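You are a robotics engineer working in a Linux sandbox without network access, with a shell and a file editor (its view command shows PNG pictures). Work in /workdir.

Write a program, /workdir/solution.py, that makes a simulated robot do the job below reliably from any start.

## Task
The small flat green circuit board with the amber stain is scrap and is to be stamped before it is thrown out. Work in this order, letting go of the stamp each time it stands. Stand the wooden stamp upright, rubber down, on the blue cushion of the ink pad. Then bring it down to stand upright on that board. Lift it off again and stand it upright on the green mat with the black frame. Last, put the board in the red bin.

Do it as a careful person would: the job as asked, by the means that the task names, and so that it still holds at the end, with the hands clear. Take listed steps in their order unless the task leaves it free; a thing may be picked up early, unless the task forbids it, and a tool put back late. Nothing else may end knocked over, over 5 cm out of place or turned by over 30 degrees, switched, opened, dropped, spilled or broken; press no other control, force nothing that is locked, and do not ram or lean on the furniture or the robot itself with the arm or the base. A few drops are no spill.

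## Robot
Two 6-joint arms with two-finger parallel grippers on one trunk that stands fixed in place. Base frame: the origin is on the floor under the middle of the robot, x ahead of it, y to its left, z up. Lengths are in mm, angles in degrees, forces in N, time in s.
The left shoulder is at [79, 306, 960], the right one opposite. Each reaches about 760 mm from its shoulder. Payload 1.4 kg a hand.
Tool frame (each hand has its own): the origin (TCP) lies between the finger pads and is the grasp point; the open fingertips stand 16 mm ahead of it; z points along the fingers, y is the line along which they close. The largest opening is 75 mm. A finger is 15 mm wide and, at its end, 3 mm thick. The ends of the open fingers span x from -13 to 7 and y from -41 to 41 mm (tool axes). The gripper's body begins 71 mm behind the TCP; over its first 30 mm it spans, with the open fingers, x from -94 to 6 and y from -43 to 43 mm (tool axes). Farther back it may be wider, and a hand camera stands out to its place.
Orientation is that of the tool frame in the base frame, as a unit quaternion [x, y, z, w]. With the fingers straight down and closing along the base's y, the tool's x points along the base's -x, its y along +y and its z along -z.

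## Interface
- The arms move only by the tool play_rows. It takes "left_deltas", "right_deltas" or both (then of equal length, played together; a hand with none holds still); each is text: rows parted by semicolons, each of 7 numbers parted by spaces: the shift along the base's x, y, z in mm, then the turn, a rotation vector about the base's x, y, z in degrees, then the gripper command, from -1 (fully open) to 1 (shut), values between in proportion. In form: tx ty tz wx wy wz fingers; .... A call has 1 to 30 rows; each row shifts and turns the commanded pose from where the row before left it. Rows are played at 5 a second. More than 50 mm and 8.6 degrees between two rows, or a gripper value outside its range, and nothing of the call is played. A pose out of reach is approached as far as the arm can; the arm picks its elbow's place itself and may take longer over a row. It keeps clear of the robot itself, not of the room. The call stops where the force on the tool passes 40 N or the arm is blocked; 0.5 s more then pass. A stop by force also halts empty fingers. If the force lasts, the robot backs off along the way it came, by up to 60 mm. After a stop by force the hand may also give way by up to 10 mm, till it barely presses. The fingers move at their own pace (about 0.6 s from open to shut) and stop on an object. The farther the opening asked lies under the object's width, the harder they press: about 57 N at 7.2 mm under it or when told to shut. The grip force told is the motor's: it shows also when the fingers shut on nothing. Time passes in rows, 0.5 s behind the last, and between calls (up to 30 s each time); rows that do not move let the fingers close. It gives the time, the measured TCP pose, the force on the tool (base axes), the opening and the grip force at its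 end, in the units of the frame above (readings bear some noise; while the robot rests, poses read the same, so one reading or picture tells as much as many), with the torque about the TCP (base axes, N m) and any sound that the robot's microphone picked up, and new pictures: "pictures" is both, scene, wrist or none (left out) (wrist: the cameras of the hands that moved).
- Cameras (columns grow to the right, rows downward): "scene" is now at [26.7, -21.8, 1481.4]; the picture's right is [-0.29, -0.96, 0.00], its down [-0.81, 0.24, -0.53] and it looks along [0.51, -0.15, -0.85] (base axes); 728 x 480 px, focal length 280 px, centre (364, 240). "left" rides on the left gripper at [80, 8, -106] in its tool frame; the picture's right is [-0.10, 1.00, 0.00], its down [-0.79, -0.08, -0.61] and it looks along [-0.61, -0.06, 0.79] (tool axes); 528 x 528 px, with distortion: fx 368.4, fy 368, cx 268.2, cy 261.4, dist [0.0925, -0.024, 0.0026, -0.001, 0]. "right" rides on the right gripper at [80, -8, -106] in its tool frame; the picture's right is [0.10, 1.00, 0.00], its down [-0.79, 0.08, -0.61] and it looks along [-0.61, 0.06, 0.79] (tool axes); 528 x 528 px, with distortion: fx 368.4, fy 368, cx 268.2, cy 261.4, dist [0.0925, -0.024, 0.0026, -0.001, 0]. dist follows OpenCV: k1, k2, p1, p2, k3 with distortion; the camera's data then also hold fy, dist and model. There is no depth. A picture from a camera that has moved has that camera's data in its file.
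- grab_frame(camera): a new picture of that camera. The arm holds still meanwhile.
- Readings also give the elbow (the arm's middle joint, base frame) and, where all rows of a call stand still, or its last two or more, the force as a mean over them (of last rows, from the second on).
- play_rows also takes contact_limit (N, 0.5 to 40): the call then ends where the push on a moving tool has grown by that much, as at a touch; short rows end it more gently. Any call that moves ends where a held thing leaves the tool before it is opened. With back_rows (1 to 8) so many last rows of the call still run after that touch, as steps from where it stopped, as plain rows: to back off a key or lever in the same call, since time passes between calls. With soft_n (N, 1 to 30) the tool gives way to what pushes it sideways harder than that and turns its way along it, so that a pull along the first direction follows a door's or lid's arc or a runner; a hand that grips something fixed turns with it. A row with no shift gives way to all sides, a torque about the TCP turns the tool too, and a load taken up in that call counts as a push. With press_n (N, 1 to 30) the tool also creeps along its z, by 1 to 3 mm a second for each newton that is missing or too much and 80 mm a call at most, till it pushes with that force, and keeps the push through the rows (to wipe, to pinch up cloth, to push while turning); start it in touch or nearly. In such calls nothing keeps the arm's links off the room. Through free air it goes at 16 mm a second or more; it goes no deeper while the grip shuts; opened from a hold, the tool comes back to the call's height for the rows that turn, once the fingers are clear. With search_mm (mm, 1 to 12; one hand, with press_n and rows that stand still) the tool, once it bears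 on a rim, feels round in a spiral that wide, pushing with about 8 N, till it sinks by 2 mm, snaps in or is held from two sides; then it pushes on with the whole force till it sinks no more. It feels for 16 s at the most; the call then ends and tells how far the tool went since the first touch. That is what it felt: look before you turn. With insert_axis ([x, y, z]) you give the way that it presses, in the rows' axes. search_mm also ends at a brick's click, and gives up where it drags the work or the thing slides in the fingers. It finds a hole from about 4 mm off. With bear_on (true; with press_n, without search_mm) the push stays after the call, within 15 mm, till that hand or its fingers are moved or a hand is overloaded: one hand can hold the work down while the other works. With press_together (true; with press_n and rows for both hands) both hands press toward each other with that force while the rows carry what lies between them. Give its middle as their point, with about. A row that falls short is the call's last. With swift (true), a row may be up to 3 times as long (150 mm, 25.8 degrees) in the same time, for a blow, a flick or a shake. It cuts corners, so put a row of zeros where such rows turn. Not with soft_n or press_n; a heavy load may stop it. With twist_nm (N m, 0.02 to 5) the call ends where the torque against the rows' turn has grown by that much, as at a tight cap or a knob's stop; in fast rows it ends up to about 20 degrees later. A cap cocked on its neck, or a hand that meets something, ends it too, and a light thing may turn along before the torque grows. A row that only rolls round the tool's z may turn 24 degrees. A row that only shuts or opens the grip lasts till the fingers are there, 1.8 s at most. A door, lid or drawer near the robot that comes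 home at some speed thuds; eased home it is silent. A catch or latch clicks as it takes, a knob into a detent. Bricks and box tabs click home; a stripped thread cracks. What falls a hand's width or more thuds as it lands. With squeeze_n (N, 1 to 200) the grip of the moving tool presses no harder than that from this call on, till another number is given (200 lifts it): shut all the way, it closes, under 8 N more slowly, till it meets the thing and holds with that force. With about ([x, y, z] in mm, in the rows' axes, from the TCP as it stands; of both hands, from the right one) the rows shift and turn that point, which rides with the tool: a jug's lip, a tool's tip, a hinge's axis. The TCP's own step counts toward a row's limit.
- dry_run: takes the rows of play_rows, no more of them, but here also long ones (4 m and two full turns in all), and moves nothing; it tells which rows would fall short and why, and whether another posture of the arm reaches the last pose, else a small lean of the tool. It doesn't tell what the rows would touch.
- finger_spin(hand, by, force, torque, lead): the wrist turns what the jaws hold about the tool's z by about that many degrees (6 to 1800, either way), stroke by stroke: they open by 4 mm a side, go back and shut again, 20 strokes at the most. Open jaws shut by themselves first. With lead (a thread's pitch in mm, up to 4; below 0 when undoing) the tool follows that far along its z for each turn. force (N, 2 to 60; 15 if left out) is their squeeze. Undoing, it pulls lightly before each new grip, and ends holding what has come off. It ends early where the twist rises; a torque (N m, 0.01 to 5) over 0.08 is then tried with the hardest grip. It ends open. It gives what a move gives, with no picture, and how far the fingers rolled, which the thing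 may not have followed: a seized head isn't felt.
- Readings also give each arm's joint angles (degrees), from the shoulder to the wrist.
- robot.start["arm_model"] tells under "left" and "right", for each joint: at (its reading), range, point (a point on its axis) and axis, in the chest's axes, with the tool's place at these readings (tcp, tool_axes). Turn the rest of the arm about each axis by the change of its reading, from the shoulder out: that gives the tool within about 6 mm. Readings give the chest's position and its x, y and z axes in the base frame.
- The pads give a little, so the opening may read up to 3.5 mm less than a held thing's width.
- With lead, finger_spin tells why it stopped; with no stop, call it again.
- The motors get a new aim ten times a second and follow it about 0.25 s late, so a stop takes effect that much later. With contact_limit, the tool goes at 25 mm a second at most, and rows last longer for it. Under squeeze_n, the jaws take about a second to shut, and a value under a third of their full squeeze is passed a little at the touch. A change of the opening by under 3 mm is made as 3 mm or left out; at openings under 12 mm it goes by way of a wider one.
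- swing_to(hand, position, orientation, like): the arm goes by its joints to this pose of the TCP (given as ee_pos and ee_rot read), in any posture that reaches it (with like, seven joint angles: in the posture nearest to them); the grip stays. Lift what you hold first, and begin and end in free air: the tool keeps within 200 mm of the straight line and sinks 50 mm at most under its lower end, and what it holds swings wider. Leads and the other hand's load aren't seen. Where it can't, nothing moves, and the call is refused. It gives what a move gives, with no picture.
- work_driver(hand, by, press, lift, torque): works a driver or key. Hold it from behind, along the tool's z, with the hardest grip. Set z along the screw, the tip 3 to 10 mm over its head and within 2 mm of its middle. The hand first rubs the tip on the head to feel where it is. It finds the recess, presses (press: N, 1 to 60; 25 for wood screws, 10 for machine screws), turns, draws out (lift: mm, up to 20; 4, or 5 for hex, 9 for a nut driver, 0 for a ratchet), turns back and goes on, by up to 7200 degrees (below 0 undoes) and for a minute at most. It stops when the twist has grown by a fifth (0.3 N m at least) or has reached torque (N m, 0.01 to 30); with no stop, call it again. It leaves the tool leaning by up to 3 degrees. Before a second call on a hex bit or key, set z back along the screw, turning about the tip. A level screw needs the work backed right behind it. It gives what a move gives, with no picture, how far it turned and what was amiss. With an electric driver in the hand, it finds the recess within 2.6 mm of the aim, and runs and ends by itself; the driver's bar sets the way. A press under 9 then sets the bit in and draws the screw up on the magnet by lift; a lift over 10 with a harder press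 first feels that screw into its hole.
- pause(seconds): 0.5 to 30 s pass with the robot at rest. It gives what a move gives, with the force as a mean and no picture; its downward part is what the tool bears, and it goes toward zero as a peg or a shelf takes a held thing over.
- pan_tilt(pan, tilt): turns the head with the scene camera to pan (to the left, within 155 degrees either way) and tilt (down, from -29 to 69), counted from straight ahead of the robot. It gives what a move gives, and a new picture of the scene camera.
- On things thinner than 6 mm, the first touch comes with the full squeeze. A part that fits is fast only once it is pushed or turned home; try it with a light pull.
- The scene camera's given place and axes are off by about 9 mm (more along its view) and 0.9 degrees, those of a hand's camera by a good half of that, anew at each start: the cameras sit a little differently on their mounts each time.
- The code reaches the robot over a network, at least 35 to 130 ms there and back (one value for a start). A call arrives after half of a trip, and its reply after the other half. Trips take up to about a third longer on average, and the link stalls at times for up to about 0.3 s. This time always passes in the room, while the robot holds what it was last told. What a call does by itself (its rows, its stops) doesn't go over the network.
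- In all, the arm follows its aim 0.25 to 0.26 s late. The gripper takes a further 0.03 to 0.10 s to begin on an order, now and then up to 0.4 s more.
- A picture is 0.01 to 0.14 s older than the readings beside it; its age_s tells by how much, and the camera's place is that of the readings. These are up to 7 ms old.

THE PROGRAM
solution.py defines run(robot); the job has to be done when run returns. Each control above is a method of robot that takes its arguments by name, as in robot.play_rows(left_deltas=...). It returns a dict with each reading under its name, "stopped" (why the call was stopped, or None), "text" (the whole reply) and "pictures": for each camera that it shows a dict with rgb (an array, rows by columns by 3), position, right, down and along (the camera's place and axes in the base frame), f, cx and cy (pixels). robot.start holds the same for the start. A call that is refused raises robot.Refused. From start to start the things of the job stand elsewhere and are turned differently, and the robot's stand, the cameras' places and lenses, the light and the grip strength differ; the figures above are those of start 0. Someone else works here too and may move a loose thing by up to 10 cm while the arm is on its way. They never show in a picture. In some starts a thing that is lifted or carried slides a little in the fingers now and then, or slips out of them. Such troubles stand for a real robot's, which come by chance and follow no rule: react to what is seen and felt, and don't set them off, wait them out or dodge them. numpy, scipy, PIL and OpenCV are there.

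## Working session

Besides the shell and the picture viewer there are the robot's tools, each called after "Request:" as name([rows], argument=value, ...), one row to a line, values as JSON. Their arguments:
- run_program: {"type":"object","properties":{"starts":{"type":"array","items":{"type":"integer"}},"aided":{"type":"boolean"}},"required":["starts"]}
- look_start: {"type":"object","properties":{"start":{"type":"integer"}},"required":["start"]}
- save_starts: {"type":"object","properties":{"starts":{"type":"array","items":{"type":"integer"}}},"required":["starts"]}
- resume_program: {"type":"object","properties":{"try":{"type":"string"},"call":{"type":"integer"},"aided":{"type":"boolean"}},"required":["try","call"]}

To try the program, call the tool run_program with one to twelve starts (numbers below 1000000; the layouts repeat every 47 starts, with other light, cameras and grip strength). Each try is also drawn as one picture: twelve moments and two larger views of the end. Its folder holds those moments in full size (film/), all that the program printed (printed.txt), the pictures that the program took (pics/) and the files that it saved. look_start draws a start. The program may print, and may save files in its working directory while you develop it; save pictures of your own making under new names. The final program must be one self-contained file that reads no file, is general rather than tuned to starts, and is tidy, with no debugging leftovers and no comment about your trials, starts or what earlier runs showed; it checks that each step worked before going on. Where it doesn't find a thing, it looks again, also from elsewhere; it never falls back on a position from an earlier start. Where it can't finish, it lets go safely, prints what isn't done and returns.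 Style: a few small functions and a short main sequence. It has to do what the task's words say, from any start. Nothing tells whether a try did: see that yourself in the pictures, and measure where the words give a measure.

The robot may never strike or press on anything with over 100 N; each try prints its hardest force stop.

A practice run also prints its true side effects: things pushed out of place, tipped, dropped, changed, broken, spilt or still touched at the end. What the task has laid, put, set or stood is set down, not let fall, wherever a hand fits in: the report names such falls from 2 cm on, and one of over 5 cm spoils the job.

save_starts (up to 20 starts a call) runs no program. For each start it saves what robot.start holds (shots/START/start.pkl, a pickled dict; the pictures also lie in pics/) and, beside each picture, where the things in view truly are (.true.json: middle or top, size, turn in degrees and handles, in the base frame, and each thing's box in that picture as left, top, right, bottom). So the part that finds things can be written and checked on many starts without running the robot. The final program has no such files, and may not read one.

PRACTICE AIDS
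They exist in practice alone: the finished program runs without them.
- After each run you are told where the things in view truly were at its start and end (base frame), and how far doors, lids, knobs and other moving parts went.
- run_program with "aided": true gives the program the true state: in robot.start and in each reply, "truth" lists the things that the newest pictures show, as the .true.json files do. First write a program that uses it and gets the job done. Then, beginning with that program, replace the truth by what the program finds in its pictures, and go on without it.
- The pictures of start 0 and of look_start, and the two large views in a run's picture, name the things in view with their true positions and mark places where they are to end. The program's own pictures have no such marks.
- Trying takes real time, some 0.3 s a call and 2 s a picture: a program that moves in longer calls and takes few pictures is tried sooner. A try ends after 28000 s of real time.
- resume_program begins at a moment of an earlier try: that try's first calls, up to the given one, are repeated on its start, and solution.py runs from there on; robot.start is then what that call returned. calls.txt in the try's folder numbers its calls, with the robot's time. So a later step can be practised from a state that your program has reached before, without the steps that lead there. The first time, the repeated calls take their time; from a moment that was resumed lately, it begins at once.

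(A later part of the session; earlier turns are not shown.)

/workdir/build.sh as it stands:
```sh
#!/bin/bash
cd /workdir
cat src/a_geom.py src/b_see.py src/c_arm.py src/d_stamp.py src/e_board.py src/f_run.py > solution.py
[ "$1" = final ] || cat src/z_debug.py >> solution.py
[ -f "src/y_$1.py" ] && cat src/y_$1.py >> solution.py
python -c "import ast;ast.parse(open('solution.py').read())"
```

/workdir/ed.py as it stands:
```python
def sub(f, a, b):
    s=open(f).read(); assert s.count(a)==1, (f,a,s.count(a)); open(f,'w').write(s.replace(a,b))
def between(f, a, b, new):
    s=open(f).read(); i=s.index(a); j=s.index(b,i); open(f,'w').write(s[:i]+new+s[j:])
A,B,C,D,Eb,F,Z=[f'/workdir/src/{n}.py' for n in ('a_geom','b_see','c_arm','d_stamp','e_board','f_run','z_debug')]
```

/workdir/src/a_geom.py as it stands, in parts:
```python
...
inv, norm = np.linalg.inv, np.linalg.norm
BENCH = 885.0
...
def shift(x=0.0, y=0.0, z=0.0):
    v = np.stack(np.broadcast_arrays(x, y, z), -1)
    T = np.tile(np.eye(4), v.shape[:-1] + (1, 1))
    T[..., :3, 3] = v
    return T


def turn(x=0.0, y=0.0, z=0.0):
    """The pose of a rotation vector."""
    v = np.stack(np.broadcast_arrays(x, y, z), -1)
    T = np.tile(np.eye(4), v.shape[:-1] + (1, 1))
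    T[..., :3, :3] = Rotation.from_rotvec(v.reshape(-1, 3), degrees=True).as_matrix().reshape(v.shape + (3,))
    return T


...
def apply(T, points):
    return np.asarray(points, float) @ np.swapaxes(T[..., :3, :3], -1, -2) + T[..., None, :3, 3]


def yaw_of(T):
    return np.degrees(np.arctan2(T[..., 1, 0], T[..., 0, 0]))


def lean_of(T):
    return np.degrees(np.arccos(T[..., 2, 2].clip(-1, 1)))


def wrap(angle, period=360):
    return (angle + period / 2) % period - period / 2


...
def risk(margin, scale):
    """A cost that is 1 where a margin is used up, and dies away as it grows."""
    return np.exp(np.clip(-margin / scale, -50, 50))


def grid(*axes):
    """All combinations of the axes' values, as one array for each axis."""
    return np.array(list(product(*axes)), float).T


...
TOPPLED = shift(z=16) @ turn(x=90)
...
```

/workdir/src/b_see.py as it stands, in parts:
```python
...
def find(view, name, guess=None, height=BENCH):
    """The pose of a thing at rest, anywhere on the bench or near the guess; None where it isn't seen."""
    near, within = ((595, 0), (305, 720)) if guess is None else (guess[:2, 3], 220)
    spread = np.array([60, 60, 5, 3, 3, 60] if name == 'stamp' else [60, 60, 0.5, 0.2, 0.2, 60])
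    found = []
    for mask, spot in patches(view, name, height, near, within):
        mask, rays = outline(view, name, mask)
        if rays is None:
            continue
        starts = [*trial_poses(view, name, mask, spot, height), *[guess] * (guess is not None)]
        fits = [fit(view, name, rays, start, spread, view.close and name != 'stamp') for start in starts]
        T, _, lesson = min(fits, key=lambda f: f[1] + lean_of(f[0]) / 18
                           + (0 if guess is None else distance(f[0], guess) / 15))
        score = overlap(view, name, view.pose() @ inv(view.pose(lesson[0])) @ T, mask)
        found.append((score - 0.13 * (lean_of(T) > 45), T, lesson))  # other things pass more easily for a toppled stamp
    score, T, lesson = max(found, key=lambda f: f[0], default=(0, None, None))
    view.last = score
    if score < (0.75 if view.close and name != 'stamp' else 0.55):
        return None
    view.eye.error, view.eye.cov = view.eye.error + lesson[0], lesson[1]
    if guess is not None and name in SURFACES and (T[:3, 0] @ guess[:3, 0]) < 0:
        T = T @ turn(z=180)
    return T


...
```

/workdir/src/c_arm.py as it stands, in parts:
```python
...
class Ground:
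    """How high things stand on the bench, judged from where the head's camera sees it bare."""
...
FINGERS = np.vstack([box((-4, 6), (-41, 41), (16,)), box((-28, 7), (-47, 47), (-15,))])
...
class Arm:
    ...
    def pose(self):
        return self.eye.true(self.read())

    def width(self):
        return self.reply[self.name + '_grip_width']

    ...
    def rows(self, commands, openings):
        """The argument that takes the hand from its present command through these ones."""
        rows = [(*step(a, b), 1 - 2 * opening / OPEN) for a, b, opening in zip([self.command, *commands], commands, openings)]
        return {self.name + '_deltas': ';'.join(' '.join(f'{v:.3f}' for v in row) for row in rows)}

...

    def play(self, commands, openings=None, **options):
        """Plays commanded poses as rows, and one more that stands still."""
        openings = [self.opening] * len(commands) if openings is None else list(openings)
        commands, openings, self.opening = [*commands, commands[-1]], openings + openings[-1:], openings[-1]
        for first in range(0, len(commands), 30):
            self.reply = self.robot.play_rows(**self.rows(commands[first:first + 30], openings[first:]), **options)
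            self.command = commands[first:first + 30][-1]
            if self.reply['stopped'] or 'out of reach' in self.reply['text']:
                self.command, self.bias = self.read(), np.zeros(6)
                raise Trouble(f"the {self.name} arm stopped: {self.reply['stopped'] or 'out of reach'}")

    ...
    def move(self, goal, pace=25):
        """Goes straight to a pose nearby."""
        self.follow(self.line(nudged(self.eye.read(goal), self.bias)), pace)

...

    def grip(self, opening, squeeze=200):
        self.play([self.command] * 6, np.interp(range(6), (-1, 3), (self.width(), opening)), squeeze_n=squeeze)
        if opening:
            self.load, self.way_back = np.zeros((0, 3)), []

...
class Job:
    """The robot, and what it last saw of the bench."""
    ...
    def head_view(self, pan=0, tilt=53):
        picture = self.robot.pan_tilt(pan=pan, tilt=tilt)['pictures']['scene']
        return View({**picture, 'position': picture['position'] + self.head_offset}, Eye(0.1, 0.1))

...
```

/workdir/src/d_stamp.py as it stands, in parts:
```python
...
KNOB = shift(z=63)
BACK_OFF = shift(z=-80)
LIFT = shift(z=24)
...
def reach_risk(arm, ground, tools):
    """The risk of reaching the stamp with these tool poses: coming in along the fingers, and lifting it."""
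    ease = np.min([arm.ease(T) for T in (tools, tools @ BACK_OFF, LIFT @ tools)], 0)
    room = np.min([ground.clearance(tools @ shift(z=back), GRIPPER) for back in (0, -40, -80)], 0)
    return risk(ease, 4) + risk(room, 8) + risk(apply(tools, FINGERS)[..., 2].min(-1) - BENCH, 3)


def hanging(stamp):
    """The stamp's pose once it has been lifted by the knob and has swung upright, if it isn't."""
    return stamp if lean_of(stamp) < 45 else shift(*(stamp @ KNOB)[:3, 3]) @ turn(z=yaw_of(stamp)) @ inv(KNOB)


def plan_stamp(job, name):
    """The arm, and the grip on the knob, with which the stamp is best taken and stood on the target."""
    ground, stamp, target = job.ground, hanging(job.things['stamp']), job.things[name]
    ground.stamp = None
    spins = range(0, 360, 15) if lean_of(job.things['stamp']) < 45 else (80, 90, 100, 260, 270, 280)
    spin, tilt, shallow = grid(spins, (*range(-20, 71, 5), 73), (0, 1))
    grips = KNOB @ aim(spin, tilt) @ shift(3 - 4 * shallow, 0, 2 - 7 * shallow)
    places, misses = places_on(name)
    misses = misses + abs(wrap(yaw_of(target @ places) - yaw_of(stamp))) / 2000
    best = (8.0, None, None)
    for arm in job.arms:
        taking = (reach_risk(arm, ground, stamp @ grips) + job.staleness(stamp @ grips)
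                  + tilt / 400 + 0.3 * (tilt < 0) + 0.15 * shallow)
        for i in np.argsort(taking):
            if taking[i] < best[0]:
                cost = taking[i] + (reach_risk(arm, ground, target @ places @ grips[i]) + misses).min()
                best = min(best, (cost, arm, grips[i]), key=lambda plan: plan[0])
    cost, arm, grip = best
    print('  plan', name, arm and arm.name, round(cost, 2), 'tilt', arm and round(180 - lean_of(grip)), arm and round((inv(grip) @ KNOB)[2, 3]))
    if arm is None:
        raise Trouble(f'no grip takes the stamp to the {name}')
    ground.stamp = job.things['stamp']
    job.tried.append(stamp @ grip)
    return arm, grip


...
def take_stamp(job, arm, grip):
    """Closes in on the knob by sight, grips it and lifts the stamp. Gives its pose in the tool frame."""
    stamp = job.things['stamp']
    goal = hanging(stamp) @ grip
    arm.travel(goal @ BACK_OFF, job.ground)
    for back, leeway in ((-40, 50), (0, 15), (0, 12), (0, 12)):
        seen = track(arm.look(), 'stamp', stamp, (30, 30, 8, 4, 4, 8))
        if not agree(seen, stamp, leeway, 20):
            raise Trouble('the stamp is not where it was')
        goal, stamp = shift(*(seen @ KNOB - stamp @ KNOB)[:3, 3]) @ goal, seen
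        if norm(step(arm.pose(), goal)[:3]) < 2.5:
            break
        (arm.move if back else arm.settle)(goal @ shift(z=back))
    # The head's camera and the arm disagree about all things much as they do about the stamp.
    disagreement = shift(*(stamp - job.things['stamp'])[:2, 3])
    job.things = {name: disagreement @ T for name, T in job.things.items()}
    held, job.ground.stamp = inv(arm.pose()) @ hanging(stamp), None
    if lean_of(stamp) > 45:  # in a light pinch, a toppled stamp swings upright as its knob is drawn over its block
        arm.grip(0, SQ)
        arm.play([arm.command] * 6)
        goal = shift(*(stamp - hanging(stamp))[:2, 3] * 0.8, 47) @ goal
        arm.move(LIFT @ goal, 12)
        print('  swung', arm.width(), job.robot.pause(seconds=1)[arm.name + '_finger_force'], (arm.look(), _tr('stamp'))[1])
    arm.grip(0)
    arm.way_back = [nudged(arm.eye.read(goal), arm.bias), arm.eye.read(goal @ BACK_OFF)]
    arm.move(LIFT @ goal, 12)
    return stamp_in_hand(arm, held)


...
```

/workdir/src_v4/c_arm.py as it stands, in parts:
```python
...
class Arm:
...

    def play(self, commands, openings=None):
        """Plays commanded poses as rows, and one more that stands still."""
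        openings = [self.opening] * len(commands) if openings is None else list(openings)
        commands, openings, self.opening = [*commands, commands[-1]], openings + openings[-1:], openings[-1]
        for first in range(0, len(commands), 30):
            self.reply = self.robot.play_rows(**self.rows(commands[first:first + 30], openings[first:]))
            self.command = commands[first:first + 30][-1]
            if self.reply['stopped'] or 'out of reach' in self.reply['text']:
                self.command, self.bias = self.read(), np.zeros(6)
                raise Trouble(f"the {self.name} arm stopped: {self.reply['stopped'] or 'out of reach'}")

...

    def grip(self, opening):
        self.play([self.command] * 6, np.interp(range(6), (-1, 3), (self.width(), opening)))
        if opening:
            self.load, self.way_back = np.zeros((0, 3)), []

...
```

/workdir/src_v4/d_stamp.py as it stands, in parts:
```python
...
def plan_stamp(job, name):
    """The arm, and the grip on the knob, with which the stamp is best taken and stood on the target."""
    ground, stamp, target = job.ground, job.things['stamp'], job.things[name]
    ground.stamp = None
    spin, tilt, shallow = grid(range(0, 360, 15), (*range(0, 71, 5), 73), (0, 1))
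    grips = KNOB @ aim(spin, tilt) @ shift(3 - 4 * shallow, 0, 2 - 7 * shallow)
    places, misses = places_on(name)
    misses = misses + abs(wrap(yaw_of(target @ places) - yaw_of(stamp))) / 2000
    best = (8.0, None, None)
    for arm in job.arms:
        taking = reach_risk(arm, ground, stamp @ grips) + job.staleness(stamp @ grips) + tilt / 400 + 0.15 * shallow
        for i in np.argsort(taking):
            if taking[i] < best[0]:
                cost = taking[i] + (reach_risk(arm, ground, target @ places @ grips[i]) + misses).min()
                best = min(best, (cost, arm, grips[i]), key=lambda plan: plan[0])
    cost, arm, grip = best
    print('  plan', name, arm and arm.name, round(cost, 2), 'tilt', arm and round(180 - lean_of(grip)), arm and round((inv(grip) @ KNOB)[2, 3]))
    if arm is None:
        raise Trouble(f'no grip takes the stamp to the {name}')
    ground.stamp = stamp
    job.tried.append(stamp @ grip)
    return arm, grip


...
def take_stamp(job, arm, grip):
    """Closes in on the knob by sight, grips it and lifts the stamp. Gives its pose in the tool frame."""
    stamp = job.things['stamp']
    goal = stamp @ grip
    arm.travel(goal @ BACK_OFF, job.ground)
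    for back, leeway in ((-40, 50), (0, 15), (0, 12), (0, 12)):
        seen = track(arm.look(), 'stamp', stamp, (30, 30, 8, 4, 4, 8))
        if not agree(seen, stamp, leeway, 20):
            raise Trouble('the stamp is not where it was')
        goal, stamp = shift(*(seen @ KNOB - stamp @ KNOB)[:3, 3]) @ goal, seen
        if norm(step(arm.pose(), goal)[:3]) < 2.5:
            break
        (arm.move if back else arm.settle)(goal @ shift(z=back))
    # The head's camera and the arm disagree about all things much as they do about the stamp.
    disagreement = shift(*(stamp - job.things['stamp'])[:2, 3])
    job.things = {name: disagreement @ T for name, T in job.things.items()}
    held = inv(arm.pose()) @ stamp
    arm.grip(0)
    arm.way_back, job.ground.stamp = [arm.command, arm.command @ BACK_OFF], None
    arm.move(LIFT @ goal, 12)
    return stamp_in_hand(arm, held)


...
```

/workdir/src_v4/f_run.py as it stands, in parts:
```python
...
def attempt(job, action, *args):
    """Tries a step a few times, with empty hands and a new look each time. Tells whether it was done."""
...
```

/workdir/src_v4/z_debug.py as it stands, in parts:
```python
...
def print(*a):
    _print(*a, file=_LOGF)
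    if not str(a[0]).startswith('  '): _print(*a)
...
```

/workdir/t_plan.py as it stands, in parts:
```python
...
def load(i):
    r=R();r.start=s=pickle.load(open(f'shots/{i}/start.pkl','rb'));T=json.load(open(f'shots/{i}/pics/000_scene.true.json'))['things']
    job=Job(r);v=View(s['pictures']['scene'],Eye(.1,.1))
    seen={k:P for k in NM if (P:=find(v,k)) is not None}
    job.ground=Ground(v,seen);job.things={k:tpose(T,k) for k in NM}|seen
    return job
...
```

Request:
run_program(starts=[39,40,41,43], aided=true)

```text
start 39: the program ran to its end; ended at 215 s after 128 calls; force stops 0; side effects: stamp tipped; stamp on the floor; stamp was dropped, not set down; picture: runs/028_start39/film.png
truly, at the start (base frame, mm): rubber stamp middle [417.0, 380.0, 924.0], turned 11.0 degrees; ink pad top [368.0, 160.0, 899.0], turned -142.0 degrees; freshly soldered board middle [523.0, -36.0, 887.0], turned 3.0 degrees; cleaning jig middle [690.0, -100.0, 889.0], turned -90.0 degrees; red reject bin top [399.0, -281.0, 888.0], turned -61.0 degrees; red reject bin middle [400.0, -282.0, 907.0], turned -61.0 degrees; ink pad middle [390.0, 131.0, 893.0], turned -142.0 degrees; route card middle [620.0, 350.0, 886.0], turned -90.0 degrees; driver spindle middle [655.0, -455.0, 916.0], slid to -0.0 (shut 0.0, open 8.0); hexagon socket middle [655.0, -431.0, 916.0], turned to 0.0 degrees (shut 0.0, open 360.0)
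truly, at the end (base frame, mm): rubber stamp middle [271.0, 1154.0, 16.0], turned -38.0 degrees; ink pad top [368.0, 160.0, 899.0], turned -142.0 degrees; freshly soldered board middle [523.0, -36.0, 887.0], turned 3.0 degrees; cleaning jig middle [690.0, -100.0, 889.0], turned -90.0 degrees; red reject bin top [399.0, -281.0, 888.0], turned -61.0 degrees; red reject bin middle [400.0, -282.0, 907.0], turned -61.0 degrees; ink pad middle [390.0, 131.0, 893.0], turned -142.0 degrees; steel screw middle [636.0, -345.0, 891.0], turned -41.0 degrees; grey screw dish middle [660.0, -330.0, 892.0], turned -90.0 degrees; steel screw middle [657.0, -345.0, 891.0], turned -17.0 degrees; antistatic brush middle [640.0, 161.0, 902.0], turned -80.0 degrees
truly, parts that move: driver spindle slides from 0 (shut) to 8 (open) mm: -0 at the start, -0 to -0 on the way, -0 at the end; hexagon socket turns from 0 (shut) to 360 (open) degrees: 0 at the start, 0 to 0 on the way, 0 at the end; blue return button slides from 0 (shut) to 4 (open) mm: -0 at the start, -0 to -0 on the way, -0 at the end; red stop button slides from 0 (shut) to 4 (open) mm: -0 at the start, -0 to -0 on the way, -0 at the end; conveyor main switch turns from -45 (shut) to 45 (open) degrees: 45 at the start, 45 to 45 on the way, 45 at the end; green send button slides from 0 (shut) to 4 (open) mm: -0 at the start, -0 to -0 on the way, -0 at the end
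Setback: the stamp is not in the hand.
Setback: not seen: stamp.
Setback: not seen: stamp.
Setback: not seen: stamp.
Setback: not seen: stamp.
ok False
end t 215.3 calls 128 cpu 22

start 40: the program ran to its end; ended at 130 s after 86 calls; force stops 0; side effects: none; picture: runs/028_start40/film.png
truly, at the start (base frame, mm): rubber stamp middle [453.0, 406.0, 924.0], turned -142.0 degrees; ink pad top [369.0, 273.0, 899.0], turned -98.0 degrees; freshly soldered board middle [400.0, 87.0, 887.0], turned 51.0 degrees; cleaning jig middle [690.0, 100.0, 889.0], turned -90.0 degrees; red reject bin top [406.0, -203.0, 888.0], turned 150.0 degrees; ink pad middle [405.0, 268.0, 893.0], turned -98.0 degrees; red reject bin middle [405.0, -202.0, 907.0], turned 150.0 degrees; antistatic brush middle [640.0, 303.0, 902.0], turned -80.0 degrees; route card middle [620.0, 550.0, 886.0], turned -90.0 degrees; amber standoff driver middle [673.0, -370.0, 913.0], turned -180.0 degrees; driver spindle middle [655.0, -255.0, 916.0], slid to -0.0 (shut 0.0, open 8.0); hexagon socket middle [655.0, -231.0, 916.0], turned to 0.0 degrees (shut 0.0, open 360.0); grey screw dish middle [660.0, -130.0, 892.0], turned -90.0 degrees
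truly, at the end (base frame, mm): rubber stamp middle [372.0, 276.0, 938.0], turned -99.0 degrees; ink pad top [369.0, 273.0, 899.0], turned -99.0 degrees; freshly soldered board middle [400.0, 87.0, 887.0], turned 51.0 degrees; cleaning jig middle [690.0, 100.0, 889.0], turned -90.0 degrees; red reject bin top [406.0, -203.0, 888.0], turned 150.0 degrees; ink pad middle [405.0, 268.0, 893.0], turned -99.0 degrees; red reject bin middle [405.0, -202.0, 907.0], turned 150.0 degrees
truly, parts that move: driver spindle slides from 0 (shut) to 8 (open) mm: -0 at the start, -0 to -0 on the way, -0 at the end; hexagon socket turns from 0 (shut) to 360 (open) degrees: 0 at the start, 0 to 0 on the way, 0 at the end; conveyor main switch turns from -45 (shut) to 45 (open) degrees: 45 at the start, 45 to 45 on the way, 45 at the end; bowl feeder switch turns from -12 (shut) to 12 (open) degrees: -12 at the start, -12 to -12 on the way, -12 at the end; green send button slides from 0 (shut) to 4 (open) mm: -0 at the start, -0 to -0 on the way, -0 at the end; feed rate dial turns from -45 (shut) to 45 (open) degrees: -45 at the start, -45 to -45 on the way, -45 at the end; red stop button slides from 0 (shut) to 4 (open) mm: -0 at the start, -0 to -0 on the way, -0 at the end; blue return button slides from 0 (shut) to 4 (open) mm: -0 at the start, -0 to -0 on the way, -0 at the end
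Setback: the stamp is not in the hand.
ok True
end t 129.7 calls 86 cpu 17

start 41: the program ran to its end; ended at 222 s after 128 calls; force stops 0; side effects: stamp tipped; stamp on the floor; stamp was dropped, not set down; picture: runs/028_start41/film.png
truly, at the start (base frame, mm): rubber stamp middle [389.0, 230.0, 924.0], turned -98.0 degrees; ink pad top [424.0, 42.0, 899.0], turned 20.0 degrees; freshly soldered board middle [512.0, -122.0, 887.0], turned -7.0 degrees; cleaning jig middle [690.0, -200.0, 889.0], turned -90.0 degrees; red reject bin top [422.0, -318.0, 888.0], turned 128.0 degrees; red reject bin middle [421.0, -317.0, 907.0], turned 128.0 degrees; ink pad middle [412.0, 76.0, 893.0], turned 20.0 degrees; route card middle [620.0, 250.0, 886.0], turned -90.0 degrees; antistatic brush middle [640.0, 119.0, 902.0], turned -80.0 degrees; steel screw middle [637.0, -409.0, 891.0], turned -53.0 degrees; hexagon socket middle [655.0, -531.0, 916.0], turned to 0.0 degrees (shut 0.0, open 360.0); driver spindle middle [655.0, -555.0, 916.0], slid to -0.0 (shut 0.0, open 8.0); steel screw middle [658.0, -409.0, 891.0], turned -29.0 degrees; grey screw dish middle [660.0, -430.0, 892.0], turned -90.0 degrees
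truly, at the end (base frame, mm): rubber stamp middle [466.0, 346.0, 16.0], turned -147.0 degrees; ink pad top [424.0, 42.0, 899.0], turned 20.0 degrees; freshly soldered board middle [512.0, -122.0, 887.0], turned -7.0 degrees; cleaning jig middle [690.0, -200.0, 889.0], turned -90.0 degrees; red reject bin top [422.0, -318.0, 888.0], turned 128.0 degrees; ink pad middle [412.0, 76.0, 893.0], turned 20.0 degrees; red reject bin middle [421.0, -317.0, 907.0], turned 128.0 degrees; antistatic brush middle [640.0, 119.0, 902.0], turned -80.0 degrees; steel screw middle [658.0, -409.0, 891.0], turned -29.0 degrees
truly, parts that move: hexagon socket turns from 0 (shut) to 360 (open) degrees: 0 at the start, 0 to 0 on the way, 0 at the end; driver spindle slides from 0 (shut) to 8 (open) mm: -0 at the start, -0 to -0 on the way, -0 at the end; conveyor main switch turns from -45 (shut) to 45 (open) degrees: 45 at the start, 45 to 45 on the way, 45 at the end
Setback: the stamp is not in the hand.
Setback: not seen: stamp.
Setback: not seen: stamp.
Setback: not seen: stamp.
Setback: not seen: stamp.
ok False
end t 222.1 calls 128 cpu 21

start 43: the program ran to its end; ended at 241 s after 132 calls; force stops 0; side effects: stamp tipped; rubber stamp was let fall 4 cm into its place; picture: runs/028_start43/film.png
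truly, at the start (base frame, mm): rubber stamp middle [408.0, 245.0, 924.0], turned -105.0 degrees; ink pad top [445.0, 21.0, 899.0], turned -45.0 degrees; freshly soldered board middle [485.0, -177.0, 887.0], turned -1.0 degrees; cleaning jig middle [740.0, -250.0, 889.0], turned -90.0 degrees; red reject bin middle [541.0, -414.0, 907.0], turned -59.0 degrees; route card middle [670.0, 200.0, 886.0], turned -90.0 degrees; ink pad middle [470.0, 47.0, 893.0], turned -45.0 degrees; grey screw dish middle [710.0, -480.0, 892.0], turned -90.0 degrees
truly, at the end (base frame, mm): rubber stamp middle [441.0, 223.0, 901.0], turned -142.0 degrees; ink pad top [445.0, 21.0, 899.0], turned -45.0 degrees; freshly soldered board middle [485.0, -177.0, 887.0], turned -1.0 degrees; cleaning jig middle [740.0, -250.0, 889.0], turned -90.0 degrees; red reject bin top [540.0, -413.0, 888.0], turned -59.0 degrees; ink pad middle [470.0, 47.0, 893.0], turned -45.0 degrees; route card middle [670.0, 200.0, 886.0], turned -90.0 degrees; antistatic brush middle [690.0, 44.0, 902.0], turned -80.0 degrees; red reject bin middle [541.0, -414.0, 907.0], turned -59.0 degrees; flux cleaner pot middle [810.0, 24.0, 918.0], turned -90.0 degrees
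truly, parts that move: hexagon socket turns from 0 (shut) to 360 (open) degrees: 0 at the start, 0 to 0 on the way, 0 at the end; red stop button slides from 0 (shut) to 4 (open) mm: -0 at the start, -0 to -0 on the way, -0 at the end; green send button slides from 0 (shut) to 4 (open) mm: -0 at the start, -0 to -0 on the way, -0 at the end; conveyor main switch turns from -45 (shut) to 45 (open) degrees: 45 at the start, 45 to 45 on the way, 45 at the end; blue return button slides from 0 (shut) to 4 (open) mm: -0 at the start, -0 to -0 on the way, -0 at the end
Setback: the stamp is not in the hand.
Setback: the stamp is not where it was.
Setback: the stamp is not where it was.
Setback: the stamp is not where it was.
Setback: nothing was felt under the hand.
ok False
end t 241.2 calls 132 cpu 20
```

```bash
cd /workdir && for s in 39 40 41 43; do echo == $s; sed -n '/not in the hand/,$p' runs/028_start$s/log.txt | grep -v '^   >' | grep -E "stamp|plan|Setback|swung|#" | cut -c1-210 | head -16; done
```

```text
== 39
Setback: the stamp is not in the hand.
  39 find stamp head ov 0.30  
  40 find stamp head ov 0.00  
  41 find stamp head ov 0.00  
  42 find stamp head ov 0.38  
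  43 find stamp head ov 0.17  
  46 find stamp hand ov 0.00  
  49 find stamp hand ov 0.00  
  54 find stamp hand ov 0.47  
  57 find stamp hand ov 0.00  
Setback: not seen: stamp.
  62 find stamp head ov 0.00  
  63 find stamp head ov 0.00  
  64 find stamp head ov 0.00  
  65 find stamp head ov 0.37  
  66 find stamp head ov 0.00  
== 40
Setback: the stamp is not in the hand.
  50 find stamp head ov 0.90 [451.3 435.7 884.7] yaw 27 lean 0.3 err [  2.1 -11.5] 1 true z 885.0 tilt 0 
  50 track stamp head ov 0.90 [451.4 435.8 884.7] yaw 27 lean 0.4 err [  2.2 -11.4] 1 true z 885.0 tilt 0 
  plan cushion left 0.31 tilt 45 -2
  53 track stamp hand ov 0.89 [453.9 460.5 890.8] yaw 24 lean 4.0 err [ 4.5 10.8] -2 true z 885.0 tilt 0 
  55 track stamp hand ov 0.85 [452.  459.6 890.4] yaw 24 lean 4.1 err [2.5 9.9] -2 true z 885.0 tilt 0 
  58 track stamp hand ov 0.80 [450.7 458.3 891.9] yaw 23 lean 3.9 err [1.3 8.6] -3 true z 885.0 tilt 0 
  63 track stamp hand ov 0.80 [451.4 459.  892.2] yaw 23 lean 4.0 err [2.  9.3] -3 true z 885.0 tilt 0 
  66 track stamp hand ov 0.80 [448.1 456.9 911.7] yaw 27 lean 3.3 err [-0.2  9.7] -0 true z 903.0 tilt 1 
  75 track stamp hand ov 0.87 [371.4 276.9 922.7] yaw 76 lean 0.4 err [2.7 0.8] -3 true z 918.0 tilt 2 
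  86 find stamp head ov 0.87 [377.8 269.2 886.5] yaw 81 lean 0.8 err [ 6.3 -6.9] 0 true z 899.0 tilt 0 
  86 track stamp head ov 0.84 [370.1 262.1 900.1] yaw 81 lean 0.7 err [ -1.7 -14.3] 0 true z 899.0 tilt 0 
== 41
Setback: the stamp is not in the hand.
  39 find stamp head ov 0.07  
  40 find stamp head ov 0.00  
  41 find stamp head ov 0.00  
  42 find stamp head ov 0.20  
  43 find stamp head ov 0.00  
  46 find stamp hand ov 0.00  
  49 find stamp hand ov 0.00  
  54 find stamp hand ov -0.00  
  57 find stamp hand ov 0.00  
Setback: not seen: stamp.
  62 find stamp head ov 0.00  
  63 find stamp head ov 0.00  
  64 find stamp head ov 0.00  
  65 find stamp head ov -0.06  
  66 find stamp head ov 0.30  
== 43
Setback: the stamp is not in the hand.
  # 37 play_rows None left hand out of reach, approached as far as the arm can: row 5 (row 5: joint 4 at its end (1 is at the shoulder); short by 7.0 mm and 0.0 degrees)
  42 find stamp head ov 0.67 [413.8 166.4 897.9] yaw 78 lean 92.6 err [-0.1 -4.7] 0 true z 884.0 tilt 89 
  42 track stamp head ov 0.79 [415.4 167.1 897.5] yaw 78 lean 94.2 err [ 1.4 -4.3] -0 true z 884.0 tilt 89 
  plan cushion right 1.98 tilt 70 5
  54 track stamp hand ov 0.97 [421.8 179.1 911.4] yaw 77 lean 93.2 err [7.7 6.2] -1 true z 884.0 tilt 89 
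  56 track stamp hand ov 0.88 [419.9 175.9 913.5] yaw 77 lean 93.0 err [5.9 3.1] -1 true z 884.0 tilt 89 
  60 track stamp hand ov 0.00  
Setback: the stamp is not where it was.
  67 find stamp head ov 0.68 [412.4 161.2 898.1] yaw 81 lean 92.3 err [-0.1 -5.2] -0 true z 884.0 tilt 89 
  67 track stamp head ov 0.77 [415.4 161.8 897.6] yaw 81 lean 95.5 err [ 2.7 -4.5] -0 true z 884.0 tilt 89 
  plan cushion right 2.72 tilt 70 5
  70 track stamp hand ov 0.77 [399.9 177.8 908.7] yaw 86 lean 95.5 err [-18.4  11. ] 8 true z 884.0 tilt 89 
  72 track stamp hand ov 0.88 [439.1 178.2 914.5] yaw 82 lean 89.5 err [15.8  8. ] 12 true z 884.0 tilt 89 
Setback: the stamp is not where it was.
  79 find stamp head ov 0.60 [424.2 164.8 898.8] yaw 79 lean 93.9 err [ 0.3 -7. ] 8 true z 884.0 tilt 89 
```

```bash
cd /workdir && python3 - <<'E'
from ed import *
sub(D,'''    spins = range(0, 360, 15) if lean_of(job.things['stamp']) < 45 else (80, 90, 100, 260, 270, 280)
    spin, tilt, shallow = grid(spins, (*range(-20, 71, 5), 73), (0, 1))
''','''    spin, tilt, shallow = grid(range(0, 360, 15), (*range(0, 71, 5), 73), (0, 1))
    if toppled(job.things['stamp']):
        spin, tilt, shallow = grid((80, 90, 100, 260, 270, 280), range(-20, 41, 5), (1,))
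''')
sub(D,"+ tilt / 400 + 0.3 * (tilt < 0) + 0.15 * shallow)","+ abs(tilt) / 400 + 0.15 * shallow)")
sub(D," + risk(apply(tools, FINGERS)[..., 2].min(-1) - BENCH, 3)","")
sub(D,"return stamp if lean_of(stamp) < 45 else shift(*(stamp @ KNOB)[:3, 3]) @ turn(z=yaw_of(stamp)) @ inv(KNOB)","return shift(*(stamp @ KNOB)[:3, 3]) @ turn(z=yaw_of(stamp)) @ inv(KNOB) if toppled(stamp) else stamp")
sub(D,"    if lean_of(stamp) > 45:","    if toppled(stamp):")
sub(B,"0.13 * (lean_of(T) > 45)","0.13 * toppled(T)")
sub(A,"def wrap(","def toppled(T):\n    return lean_of(T) > 45\n\n\ndef wrap(")
open('src/y_lie.py','w').write('''

# ======================================================================== RESUME TEST
def _run(robot):
    robot.start = dict(robot.start); robot.start['pictures'] = {n: robot.grab_frame(camera=n)['pictures'][n] for n in ('left', 'right')}
    job = Job(robot)
    job.ground = Ground(job.head_view(), {})
    attempt(job, Job.align)
    print('ok', attempt(job, stand_stamp, 'cushion'))
''')
E
./build.sh lie
cat > t_show.sh <<'E'
sed -n "/$2/,\$p" runs/$1/log.txt | grep -v '^   >' | grep -E "stamp|plan|Setback|swung|#|goal|TRUE" | sed "s/{'name': 'rubber stamp', //; s/'size'.*'yaw'/yaw/; s/'handles.*//" | cut -c1-170 | head -${3:-16}
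E
chmod +x t_show.sh
```

```text
(no output)
```

Request:
resume_program(try="027_start41", call=39, aided=true)

```text
start 41: the program ran to its end; ended at 318 s after 151 calls; force stops 0; side effects: stamp tipped; stamp on the floor; stamp was dropped, not set down; picture: runs/029_start41/film.png
truly, at the start (base frame, mm): rubber stamp middle [389.0, 230.0, 924.0], turned -98.0 degrees; ink pad top [424.0, 42.0, 899.0], turned 20.0 degrees; freshly soldered board middle [512.0, -122.0, 887.0], turned -7.0 degrees; cleaning jig middle [690.0, -200.0, 889.0], turned -90.0 degrees; red reject bin top [422.0, -318.0, 888.0], turned 128.0 degrees; red reject bin middle [421.0, -317.0, 907.0], turned 128.0 degrees; ink pad middle [412.0, 76.0, 893.0], turned 20.0 degrees; route card middle [620.0, 250.0, 886.0], turned -90.0 degrees; antistatic brush middle [640.0, 119.0, 902.0], turned -80.0 degrees; steel screw middle [637.0, -409.0, 891.0], turned -53.0 degrees; hexagon socket middle [655.0, -531.0, 916.0], turned to 0.0 degrees (shut 0.0, open 360.0); driver spindle middle [655.0, -555.0, 916.0], slid to -0.0 (shut 0.0, open 8.0); steel screw middle [658.0, -409.0, 891.0], turned -29.0 degrees; grey screw dish middle [660.0, -430.0, 892.0], turned -90.0 degrees
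truly, at the end (base frame, mm): ink pad top [424.0, 42.0, 899.0], turned 20.0 degrees; freshly soldered board middle [512.0, -122.0, 887.0], turned -7.0 degrees; cleaning jig middle [690.0, -200.0, 889.0], turned -90.0 degrees; red reject bin top [422.0, -318.0, 888.0], turned 128.0 degrees; ink pad middle [412.0, 76.0, 893.0], turned 20.0 degrees; red reject bin middle [421.0, -317.0, 907.0], turned 128.0 degrees; antistatic brush middle [640.0, 119.0, 902.0], turned -80.0 degrees; steel screw middle [637.0, -409.0, 891.0], turned -53.0 degrees; steel screw middle [658.0, -409.0, 891.0], turned -29.0 degrees
truly, parts that move: hexagon socket turns from 0 (shut) to 360 (open) degrees: 0 at the start, 0 to 0 on the way, 0 at the end; driver spindle slides from 0 (shut) to 8 (open) mm: -0 at the start, -0 to -0 on the way, -0 at the end; conveyor main switch turns from -45 (shut) to 45 (open) degrees: 45 at the start, 45 to 45 on the way, 45 at the end; blue return button slides from 0 (shut) to 4 (open) mm: -0 at the start, -0 to -0 on the way, -0 at the end; red stop button slides from 0 (shut) to 4 (open) mm: -0 at the start, -0 to -0 on the way, -0 at the end; green send button slides from 0 (shut) to 4 (open) mm: -0 at the start, -0 to -0 on the way, -0 at the end; bowl feeder switch turns from -12 (shut) to 12 (open) degrees: -12 at the start, -12 to -12 on the way, -12 at the end; feed rate dial turns from -45 (shut) to 45 (open) degrees: -45 at the start, -45 to -45 on the way, -45 at the end
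Setback: the stamp is not where it was.
Setback: nothing was felt under the hand.
Setback: the cushion is not where it was.
Setback: not seen: stamp.
Setback: not seen: stamp.
ok False
end t 317.4 calls 151 cpu 24
```

```bash
cd /workdir && ./t_show.sh 029_start41 "plan cush" 24
```

```text
  plan cushion left 0.48 tilt 25 5
  20 track stamp hand ov 0.30  
Setback: the stamp is not where it was.
  26 find stamp head ov 0.68 [398.9 261.  899.7] yaw 111 lean 91.7 err [6.3 7.9] -0 true z 884.0 tilt 89 
  26 track stamp head ov 0.81 [398.9 261.1 899.6] yaw 111 lean 91.9 err [6.3 8. ] -0 true z 884.0 tilt 89 
  plan cushion left 0.54 tilt 25 5
  29 track stamp hand ov 0.81 [396.4 256.9 903. ] yaw 110 lean 94.1 err [3.9 3.4] -1 true z 884.0 tilt 89 
  31 track stamp hand ov 0.81 [397.8 258.5 903.4] yaw 111 lean 93.2 err [5.3 5.3] -0 true z 884.0 tilt 89 
  34 track stamp hand ov 0.81 [398.9 257.4 903.2] yaw 110 lean 92.0 err [6.5 4. ] -1 true z 884.0 tilt 89 
  38 track stamp hand ov 0.81 [398.7 256.2 903.3] yaw 110 lean 92.0 err [6.3 2.6] -1 true z 884.0 tilt 89 
  swung 30.0 6.7 'centre': [377.0, 251.0, 963.0], yaw: -72.0, 'tilt': 91, 'foot_top_z': [947.0, 980.0], 
  50 track stamp hand ov 0.28  
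  59 track stamp hand ov 0.21  
Setback: nothing was felt under the hand.
  80 find stamp head ov 0.68 [339.1 242.3 899.5] yaw 115 lean 92.0 err [3.4 6.9] 0 true z 884.0 tilt 89 
  80 track stamp head ov 0.82 [339.2 242.5 899.4] yaw 115 lean 92.3 err [3.5 7. ] 0 true z 884.0 tilt 89 
  plan cushion left 0.84 tilt 25 5
  83 track stamp hand ov 0.80 [339.1 239.8 900.3] yaw 114 lean 93.7 err [3.6 3.9] -1 true z 884.0 tilt 89 
  85 track stamp hand ov 0.81 [340.  240.8 901.2] yaw 115 lean 92.9 err [4.4 5.1] -0 true z 884.0 tilt 89 
  88 track stamp hand ov 0.80 [340.9 240.6 900.8] yaw 114 lean 91.7 err [5.4 4.7] -1 true z 884.0 tilt 89 
  swung 29.8 7.0 'centre': [323.0, 232.0, 962.0], yaw: -65.0, 'tilt': 90, 'foot_top_z': [946.0, 978.0], 
  96 track stamp hand ov 0.22  
Setback: the cushion is not where it was.
  # 103 play_rows None heard: thud, thud
```

```bash
cd /workdir && python3 - <<'E'
from ed import *
sub(C,'''    def play(self, commands, openings=None, **options):''','''    def play(self, commands, openings=None):''')
sub(C,"self.rows(commands[first:first + 30], openings[first:]), **options)","self.rows(commands[first:first + 30], openings[first:]))")
between(C,"    def grip(self, opening, squeeze=200):","        if opening:",'''    def grip(self, opening):
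        self.play([self.command] * 6, np.interp(range(6), (-1, 3), (self.width(), opening)))
''')
between(D,"def hanging(","def plan_stamp(","")
sub(D,"hanging(job.things['stamp'])","job.things['stamp']")
sub(D,'''    if toppled(job.things['stamp']):
        spin, tilt, shallow = grid((80, 90, 100, 260, 270, 280), range(-20, 41, 5), (1,))
''','''    if toppled(stamp):
        spin, tilt, shallow = grid((-97, -90, -83, 83, 90, 97), range(-70, 76, 5), (1,))
''')
sub(D,"    ground.stamp = job.things['stamp']\n","    ground.stamp = stamp\n")
sub(D,"    goal = hanging(stamp) @ grip\n","    goal = stamp @ grip\n")
between(D,"    held, job.ground.stamp = inv","    return stamp_in_hand",'''    held = inv(arm.pose()) @ stamp
    arm.grip(0)
    arm.way_back, job.ground.stamp = [arm.command, arm.command @ BACK_OFF], None
    arm.move(LIFT @ goal, 12)
''')
sub(D,"SQ = 4\n","")
E
cat t_plan.py | head -40
```

```text
import sys,pickle,json,time
exec(''.join(open(f'src/{f}.py').read() for f in ('a_geom','b_see','c_arm','d_stamp','e_board')))
np.set_printoptions(precision=1,suppress=True,linewidth=200)
NM={'mat':'cleaning jig','board':'freshly soldered board','cushion':'ink pad','bin':'red reject bin','stamp':'rubber stamp'}
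def tpose(T,k):
    t=[t for t in T if t['name']==NM[k] and ('top' in t)==(k=='cushion')]
    if not t: return None
    t=t[0];return shift(*t.get('top',t.get('centre'))[:2],BENCH)@turn(z=t['yaw'])@shift(x=-3.5*(k=='bin'))
class R: pass
def load(i):
    r=R();r.start=s=pickle.load(open(f'shots/{i}/start.pkl','rb'));T=json.load(open(f'shots/{i}/pics/000_scene.true.json'))['things']
    job=Job(r);v=View(s['pictures']['scene'],Eye(.1,.1))
    seen={k:P for k in NM if (P:=find(v,k)) is not None}
    job.ground=Ground(v,seen);job.things={k:tpose(T,k) for k in NM}|seen
    return job
if __name__=='__main__':
  _p=print
  for i in range(int(sys.argv[1]),47,2):
    job=load(i);job.ground.stamp=None;st=job.things['stamp'];out=[];t0=time.time()
    print=lambda *a:out.append(' '.join(map(str,a[2:])))
    for name in SURFACES:
        try: arm,grip=(job.things.update(stamp=st),job.tried.clear(),plan_stamp(job,name),setattr(job.ground,'stamp',None))[2]
        except Trouble as e: break
        pl,m=places_on(name);st=job.things[name]@pl[(reach_risk(arm,job.ground,job.things[name]@pl@grip)+m).argmin()]
    _p(i,' | '.join(out),'%.1fs'%(time.time()-t0))
```

```bash
cd /workdir && cat > t_plan3.py <<'E'
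import t_plan as P
from t_plan import *
for i in (1,7,12,20,41,45):
    job=load(i); st=job.things['stamp']
    for name in ('cushion','board'):
        out=[]; P.print=lambda *a:out.append(f'{str(a[2])[0]}{a[3]:.1f}/{a[5]}')
        for yaw in range(0,360,30):
            job.things['stamp']=shift(st[0,3]+20,st[1,3],BENCH)@turn(z=yaw)@shift(y=39)@TOPPLED; job.tried=[]
            try: plan_stamp(job,name)
            except Trouble: pass
        print(i,name[0],st[:2,3].round(),' '.join(out))
E
python3 t_plan3.py
```

```text
1 c [496. 360.] N8.0/None N8.0/None N8.0/None N8.0/None N8.0/None N8.0/None l6.1/70 l1.1/60 l1.1/60 l0.7/50 l0.8/50 l0.9/55
1 b [496. 360.] l0.8/70 N8.0/None N8.0/None N8.0/None N8.0/None N8.0/None l5.3/70 l0.9/60 l0.8/60 l0.6/55 l0.5/50 l0.6/55
7 c [501. 518.] l0.7/50 N8.0/None N8.0/None N8.0/None N8.0/None N8.0/None N8.0/None N8.0/None l0.8/60 l0.5/50 l0.6/50 l0.6/50
7 b [501. 518.] l0.4/65 N8.0/None N8.0/None N8.0/None N8.0/None N8.0/None N8.0/None N8.0/None l0.8/60 l0.5/50 l0.5/50 l0.5/50
12 c [522. 287.] N8.0/None N8.0/None N8.0/None N8.0/None N8.0/None N8.0/None l3.2/75 l1.1/75 N8.0/None N8.0/None N8.0/None l0.7/65
12 b [522. 287.] l7.0/70 N8.0/None N8.0/None N8.0/None N8.0/None N8.0/None l3.7/75 l1.3/60 l1.2/60 l0.8/55 l0.9/55 l0.5/65
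20 c [556. 354.] N8.0/None N8.0/None N8.0/None N8.0/None N8.0/None N8.0/None N8.0/None l1.0/60 l0.8/60 l0.5/50 l0.5/50 l0.5/55
20 b [556. 354.] N8.0/None N8.0/None N8.0/None N8.0/None N8.0/None N8.0/None N8.0/None l1.0/60 l0.7/55 l0.6/45 l0.5/45 l0.6/50
41 c [411. 246.] l0.9/70 N8.0/None N8.0/None N8.0/None N8.0/None l2.5/75 l1.3/75 l1.4/75 l1.0/40 l0.9/40 r0.7/40 l0.6/70
41 b [411. 246.] l1.0/70 N8.0/None N8.0/None N8.0/None N8.0/None l3.0/75 l1.8/75 l1.9/65 l1.6/45 l1.6/45 r0.5/35 l0.7/65
45 c [460. 470.] l0.8/60 l5.5/70 N8.0/None N8.0/None N8.0/None N8.0/None N8.0/None l0.7/70 l0.6/50 l0.6/50 l0.6/50 l0.6/50
45 b [460. 470.] l0.4/70 l3.7/70 N8.0/None N8.0/None N8.0/None N8.0/None N8.0/None l0.5/75 l0.4/45 l0.4/45 l0.5/45 l0.5/45
```

```bash
cd /workdir && ./build.sh lie
```

```text
(no output)
```

Request:
resume_program(try="027_start39", call=39, aided=true)

```text
start 39: the program ran to its end; ended at 359 s after 218 calls; force stops 0; side effects: stamp tipped; picture: runs/030_start39/film.png
truly, at the start (base frame, mm): rubber stamp middle [417.0, 380.0, 924.0], turned 11.0 degrees; ink pad top [368.0, 160.0, 899.0], turned -142.0 degrees; freshly soldered board middle [523.0, -36.0, 887.0], turned 3.0 degrees; cleaning jig middle [690.0, -100.0, 889.0], turned -90.0 degrees; red reject bin top [399.0, -281.0, 888.0], turned -61.0 degrees; red reject bin middle [400.0, -282.0, 907.0], turned -61.0 degrees; ink pad middle [390.0, 131.0, 893.0], turned -142.0 degrees; route card middle [620.0, 350.0, 886.0], turned -90.0 degrees; driver spindle middle [655.0, -455.0, 916.0], slid to -0.0 (shut 0.0, open 8.0); hexagon socket middle [655.0, -431.0, 916.0], turned to 0.0 degrees (shut 0.0, open 360.0)
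truly, at the end (base frame, mm): rubber stamp middle [406.0, 369.0, 901.0], turned 116.0 degrees; ink pad top [368.0, 160.0, 899.0], turned -142.0 degrees; freshly soldered board middle [523.0, -36.0, 887.0], turned 3.0 degrees; cleaning jig middle [690.0, -100.0, 889.0], turned -90.0 degrees; red reject bin top [399.0, -281.0, 888.0], turned -61.0 degrees; ink pad middle [390.0, 131.0, 893.0], turned -142.0 degrees; route card middle [620.0, 350.0, 886.0], turned -90.0 degrees; antistatic brush middle [640.0, 161.0, 902.0], turned -80.0 degrees; red reject bin middle [400.0, -282.0, 907.0], turned -61.0 degrees
truly, parts that move: driver spindle slides from 0 (shut) to 8 (open) mm: -0 at the start, -0 to -0 on the way, -0 at the end; hexagon socket turns from 0 (shut) to 360 (open) degrees: 0 at the start, 0 to 0 on the way, 0 at the end; blue return button slides from 0 (shut) to 4 (open) mm: -0 at the start, -0 to -0 on the way, -0 at the end; red stop button slides from 0 (shut) to 4 (open) mm: -0 at the start, -0 to -0 on the way, -0 at the end; conveyor main switch turns from -45 (shut) to 45 (open) degrees: 45 at the start, 45 to 45 on the way, 45 at the end; green send button slides from 0 (shut) to 4 (open) mm: -0 at the start, -0 to -0 on the way, -0 at the end
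Setback: the left arm finds no way.
Setback: the left arm stopped: out of reach.
Setback: the left arm stopped: stopped in row 10 (left hand): the held thing left the tool; the commanded pose is now the measured one.
Setback: the left arm stopped: out of reach.
Setback: the left arm stopped: out of reach.
ok False
end t 359.4 calls 218 cpu 25
```

```bash
cd /workdir && ./t_show.sh 030_start39 "plan cush" 24
```

```text
  plan cushion left 2.56 tilt 50 5
  20 track stamp hand ov 0.95 [472.8 395.6 902.3] yaw -119 lean 88.6 err [5.6 4.3] 1 true z 884.0 tilt 89 
  22 track stamp hand ov 0.96 [472.3 393.5 903.6] yaw -119 lean 89.1 err [5.1 2.2] 1 true z 884.0 tilt 89 
  27 track stamp hand ov 0.96 [471.8 390.9 903.8] yaw -119 lean 88.3 err [ 4.8 -0.1] 1 true z 884.0 tilt 89 
  32 track stamp hand ov 0.96 [471.9 390.1 903.6] yaw -119 lean 88.0 err [ 4.8 -0.9] 1 true z 884.0 tilt 89 
  39 track stamp hand ov 0.97 [463.7 367.9 907.1] yaw -122 lean 86.9 err [ 3.8 -6.3] -11 true z 886.0 tilt 88 
  # 44 dry_run None left hand would fall short: row 28, 30 (row 28: joint 6 at its end (1 is at the shoulder); short by 4.0 mm and 0.0 degrees; no clear posture reaches t
  # 45 dry_run None left hand would fall short: row 28, 30 (row 28: joint 6 at its end (1 is at the shoulder); short by 5.0 mm and 0.0 degrees; no clear posture reaches t
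  # 46 dry_run None left hand would fall short: row 29 (row 29: joint 6 at its end (1 is at the shoulder); short by 8.0 mm and 0.0 degrees; no clear posture reaches the l
  # 47 dry_run None left hand would fall short: row 29 (row 29: joint 6 at its end (1 is at the shoulder); short by 11.0 mm and 0.0 degrees; no clear posture reaches the 
  # 48 dry_run None left hand would fall short: row 29 (row 29: joint 6 at its end (1 is at the shoulder); short by 16.0 mm and 0.0 degrees; no clear posture reaches the 
  # 49 dry_run None left hand would fall short: row 29 (row 29: joint 6 at its end (1 is at the shoulder); short by 4.0 mm and 0.0 degrees; no clear posture reaches the l
  # 50 dry_run None left hand would fall short: row 29 (row 29: joint 6 at its end (1 is at the shoulder); short by 5.0 mm and 1.0 degrees; no clear posture reaches the l
  # 51 dry_run None left hand would fall short: row 29 (row 29: joint 6 at its end (1 is at the shoulder); short by 7.0 mm and 1.0 degrees; no clear posture reaches the l
  # 52 dry_run None left hand would fall short: row 29 (row 29: joint 6 at its end (1 is at the shoulder); short by 10.0 mm and 2.0 degrees; no clear posture reaches the 
  # 53 dry_run None left hand would fall short: row 29 (row 29: joint 6 at its end (1 is at the shoulder); short by 8.0 mm and 2.0 degrees; no clear posture reaches the l
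  # 54 dry_run None left hand would fall short: row 30 (row 30: joint 6 at its end (1 is at the shoulder); short by 21.0 mm and 4.0 degrees; no clear posture reaches the 
  # 55 dry_run None left hand would fall short: row 29 (row 29: joint 6 at its end (1 is at the shoulder); short by 10.0 mm and 2.0 degrees; no clear posture reaches the 
  # 56 dry_run None left hand would fall short: row 29 (row 29: joint 6 at its end (1 is at the shoulder); short by 11.0 mm and 2.0 degrees; no clear posture reaches the 
  # 57 dry_run None left hand would fall short: row 30 (row 30: joint 6 at its end (1 is at the shoulder); short by 25.0 mm and 4.0 degrees; no clear posture reaches the 
  # 58 dry_run None left hand would fall short: row 30 (row 30: joint 6 at its end (1 is at the shoulder); short by 28.0 mm and 5.0 degrees; no clear posture reaches the 
  # 59 dry_run None left hand would fall short: row 30 (row 30: joint 6 at its end (1 is at the shoulder); short by 33.0 mm and 6.0 degrees; no clear posture reaches the 
  # 60 dry_run None left hand would fall short: row 30 (row 30: joint 6 at its end (1 is at the shoulder); short by 39.0 mm and 7.0 degrees; no clear posture reaches the 
Setback: the left arm finds no way.
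```

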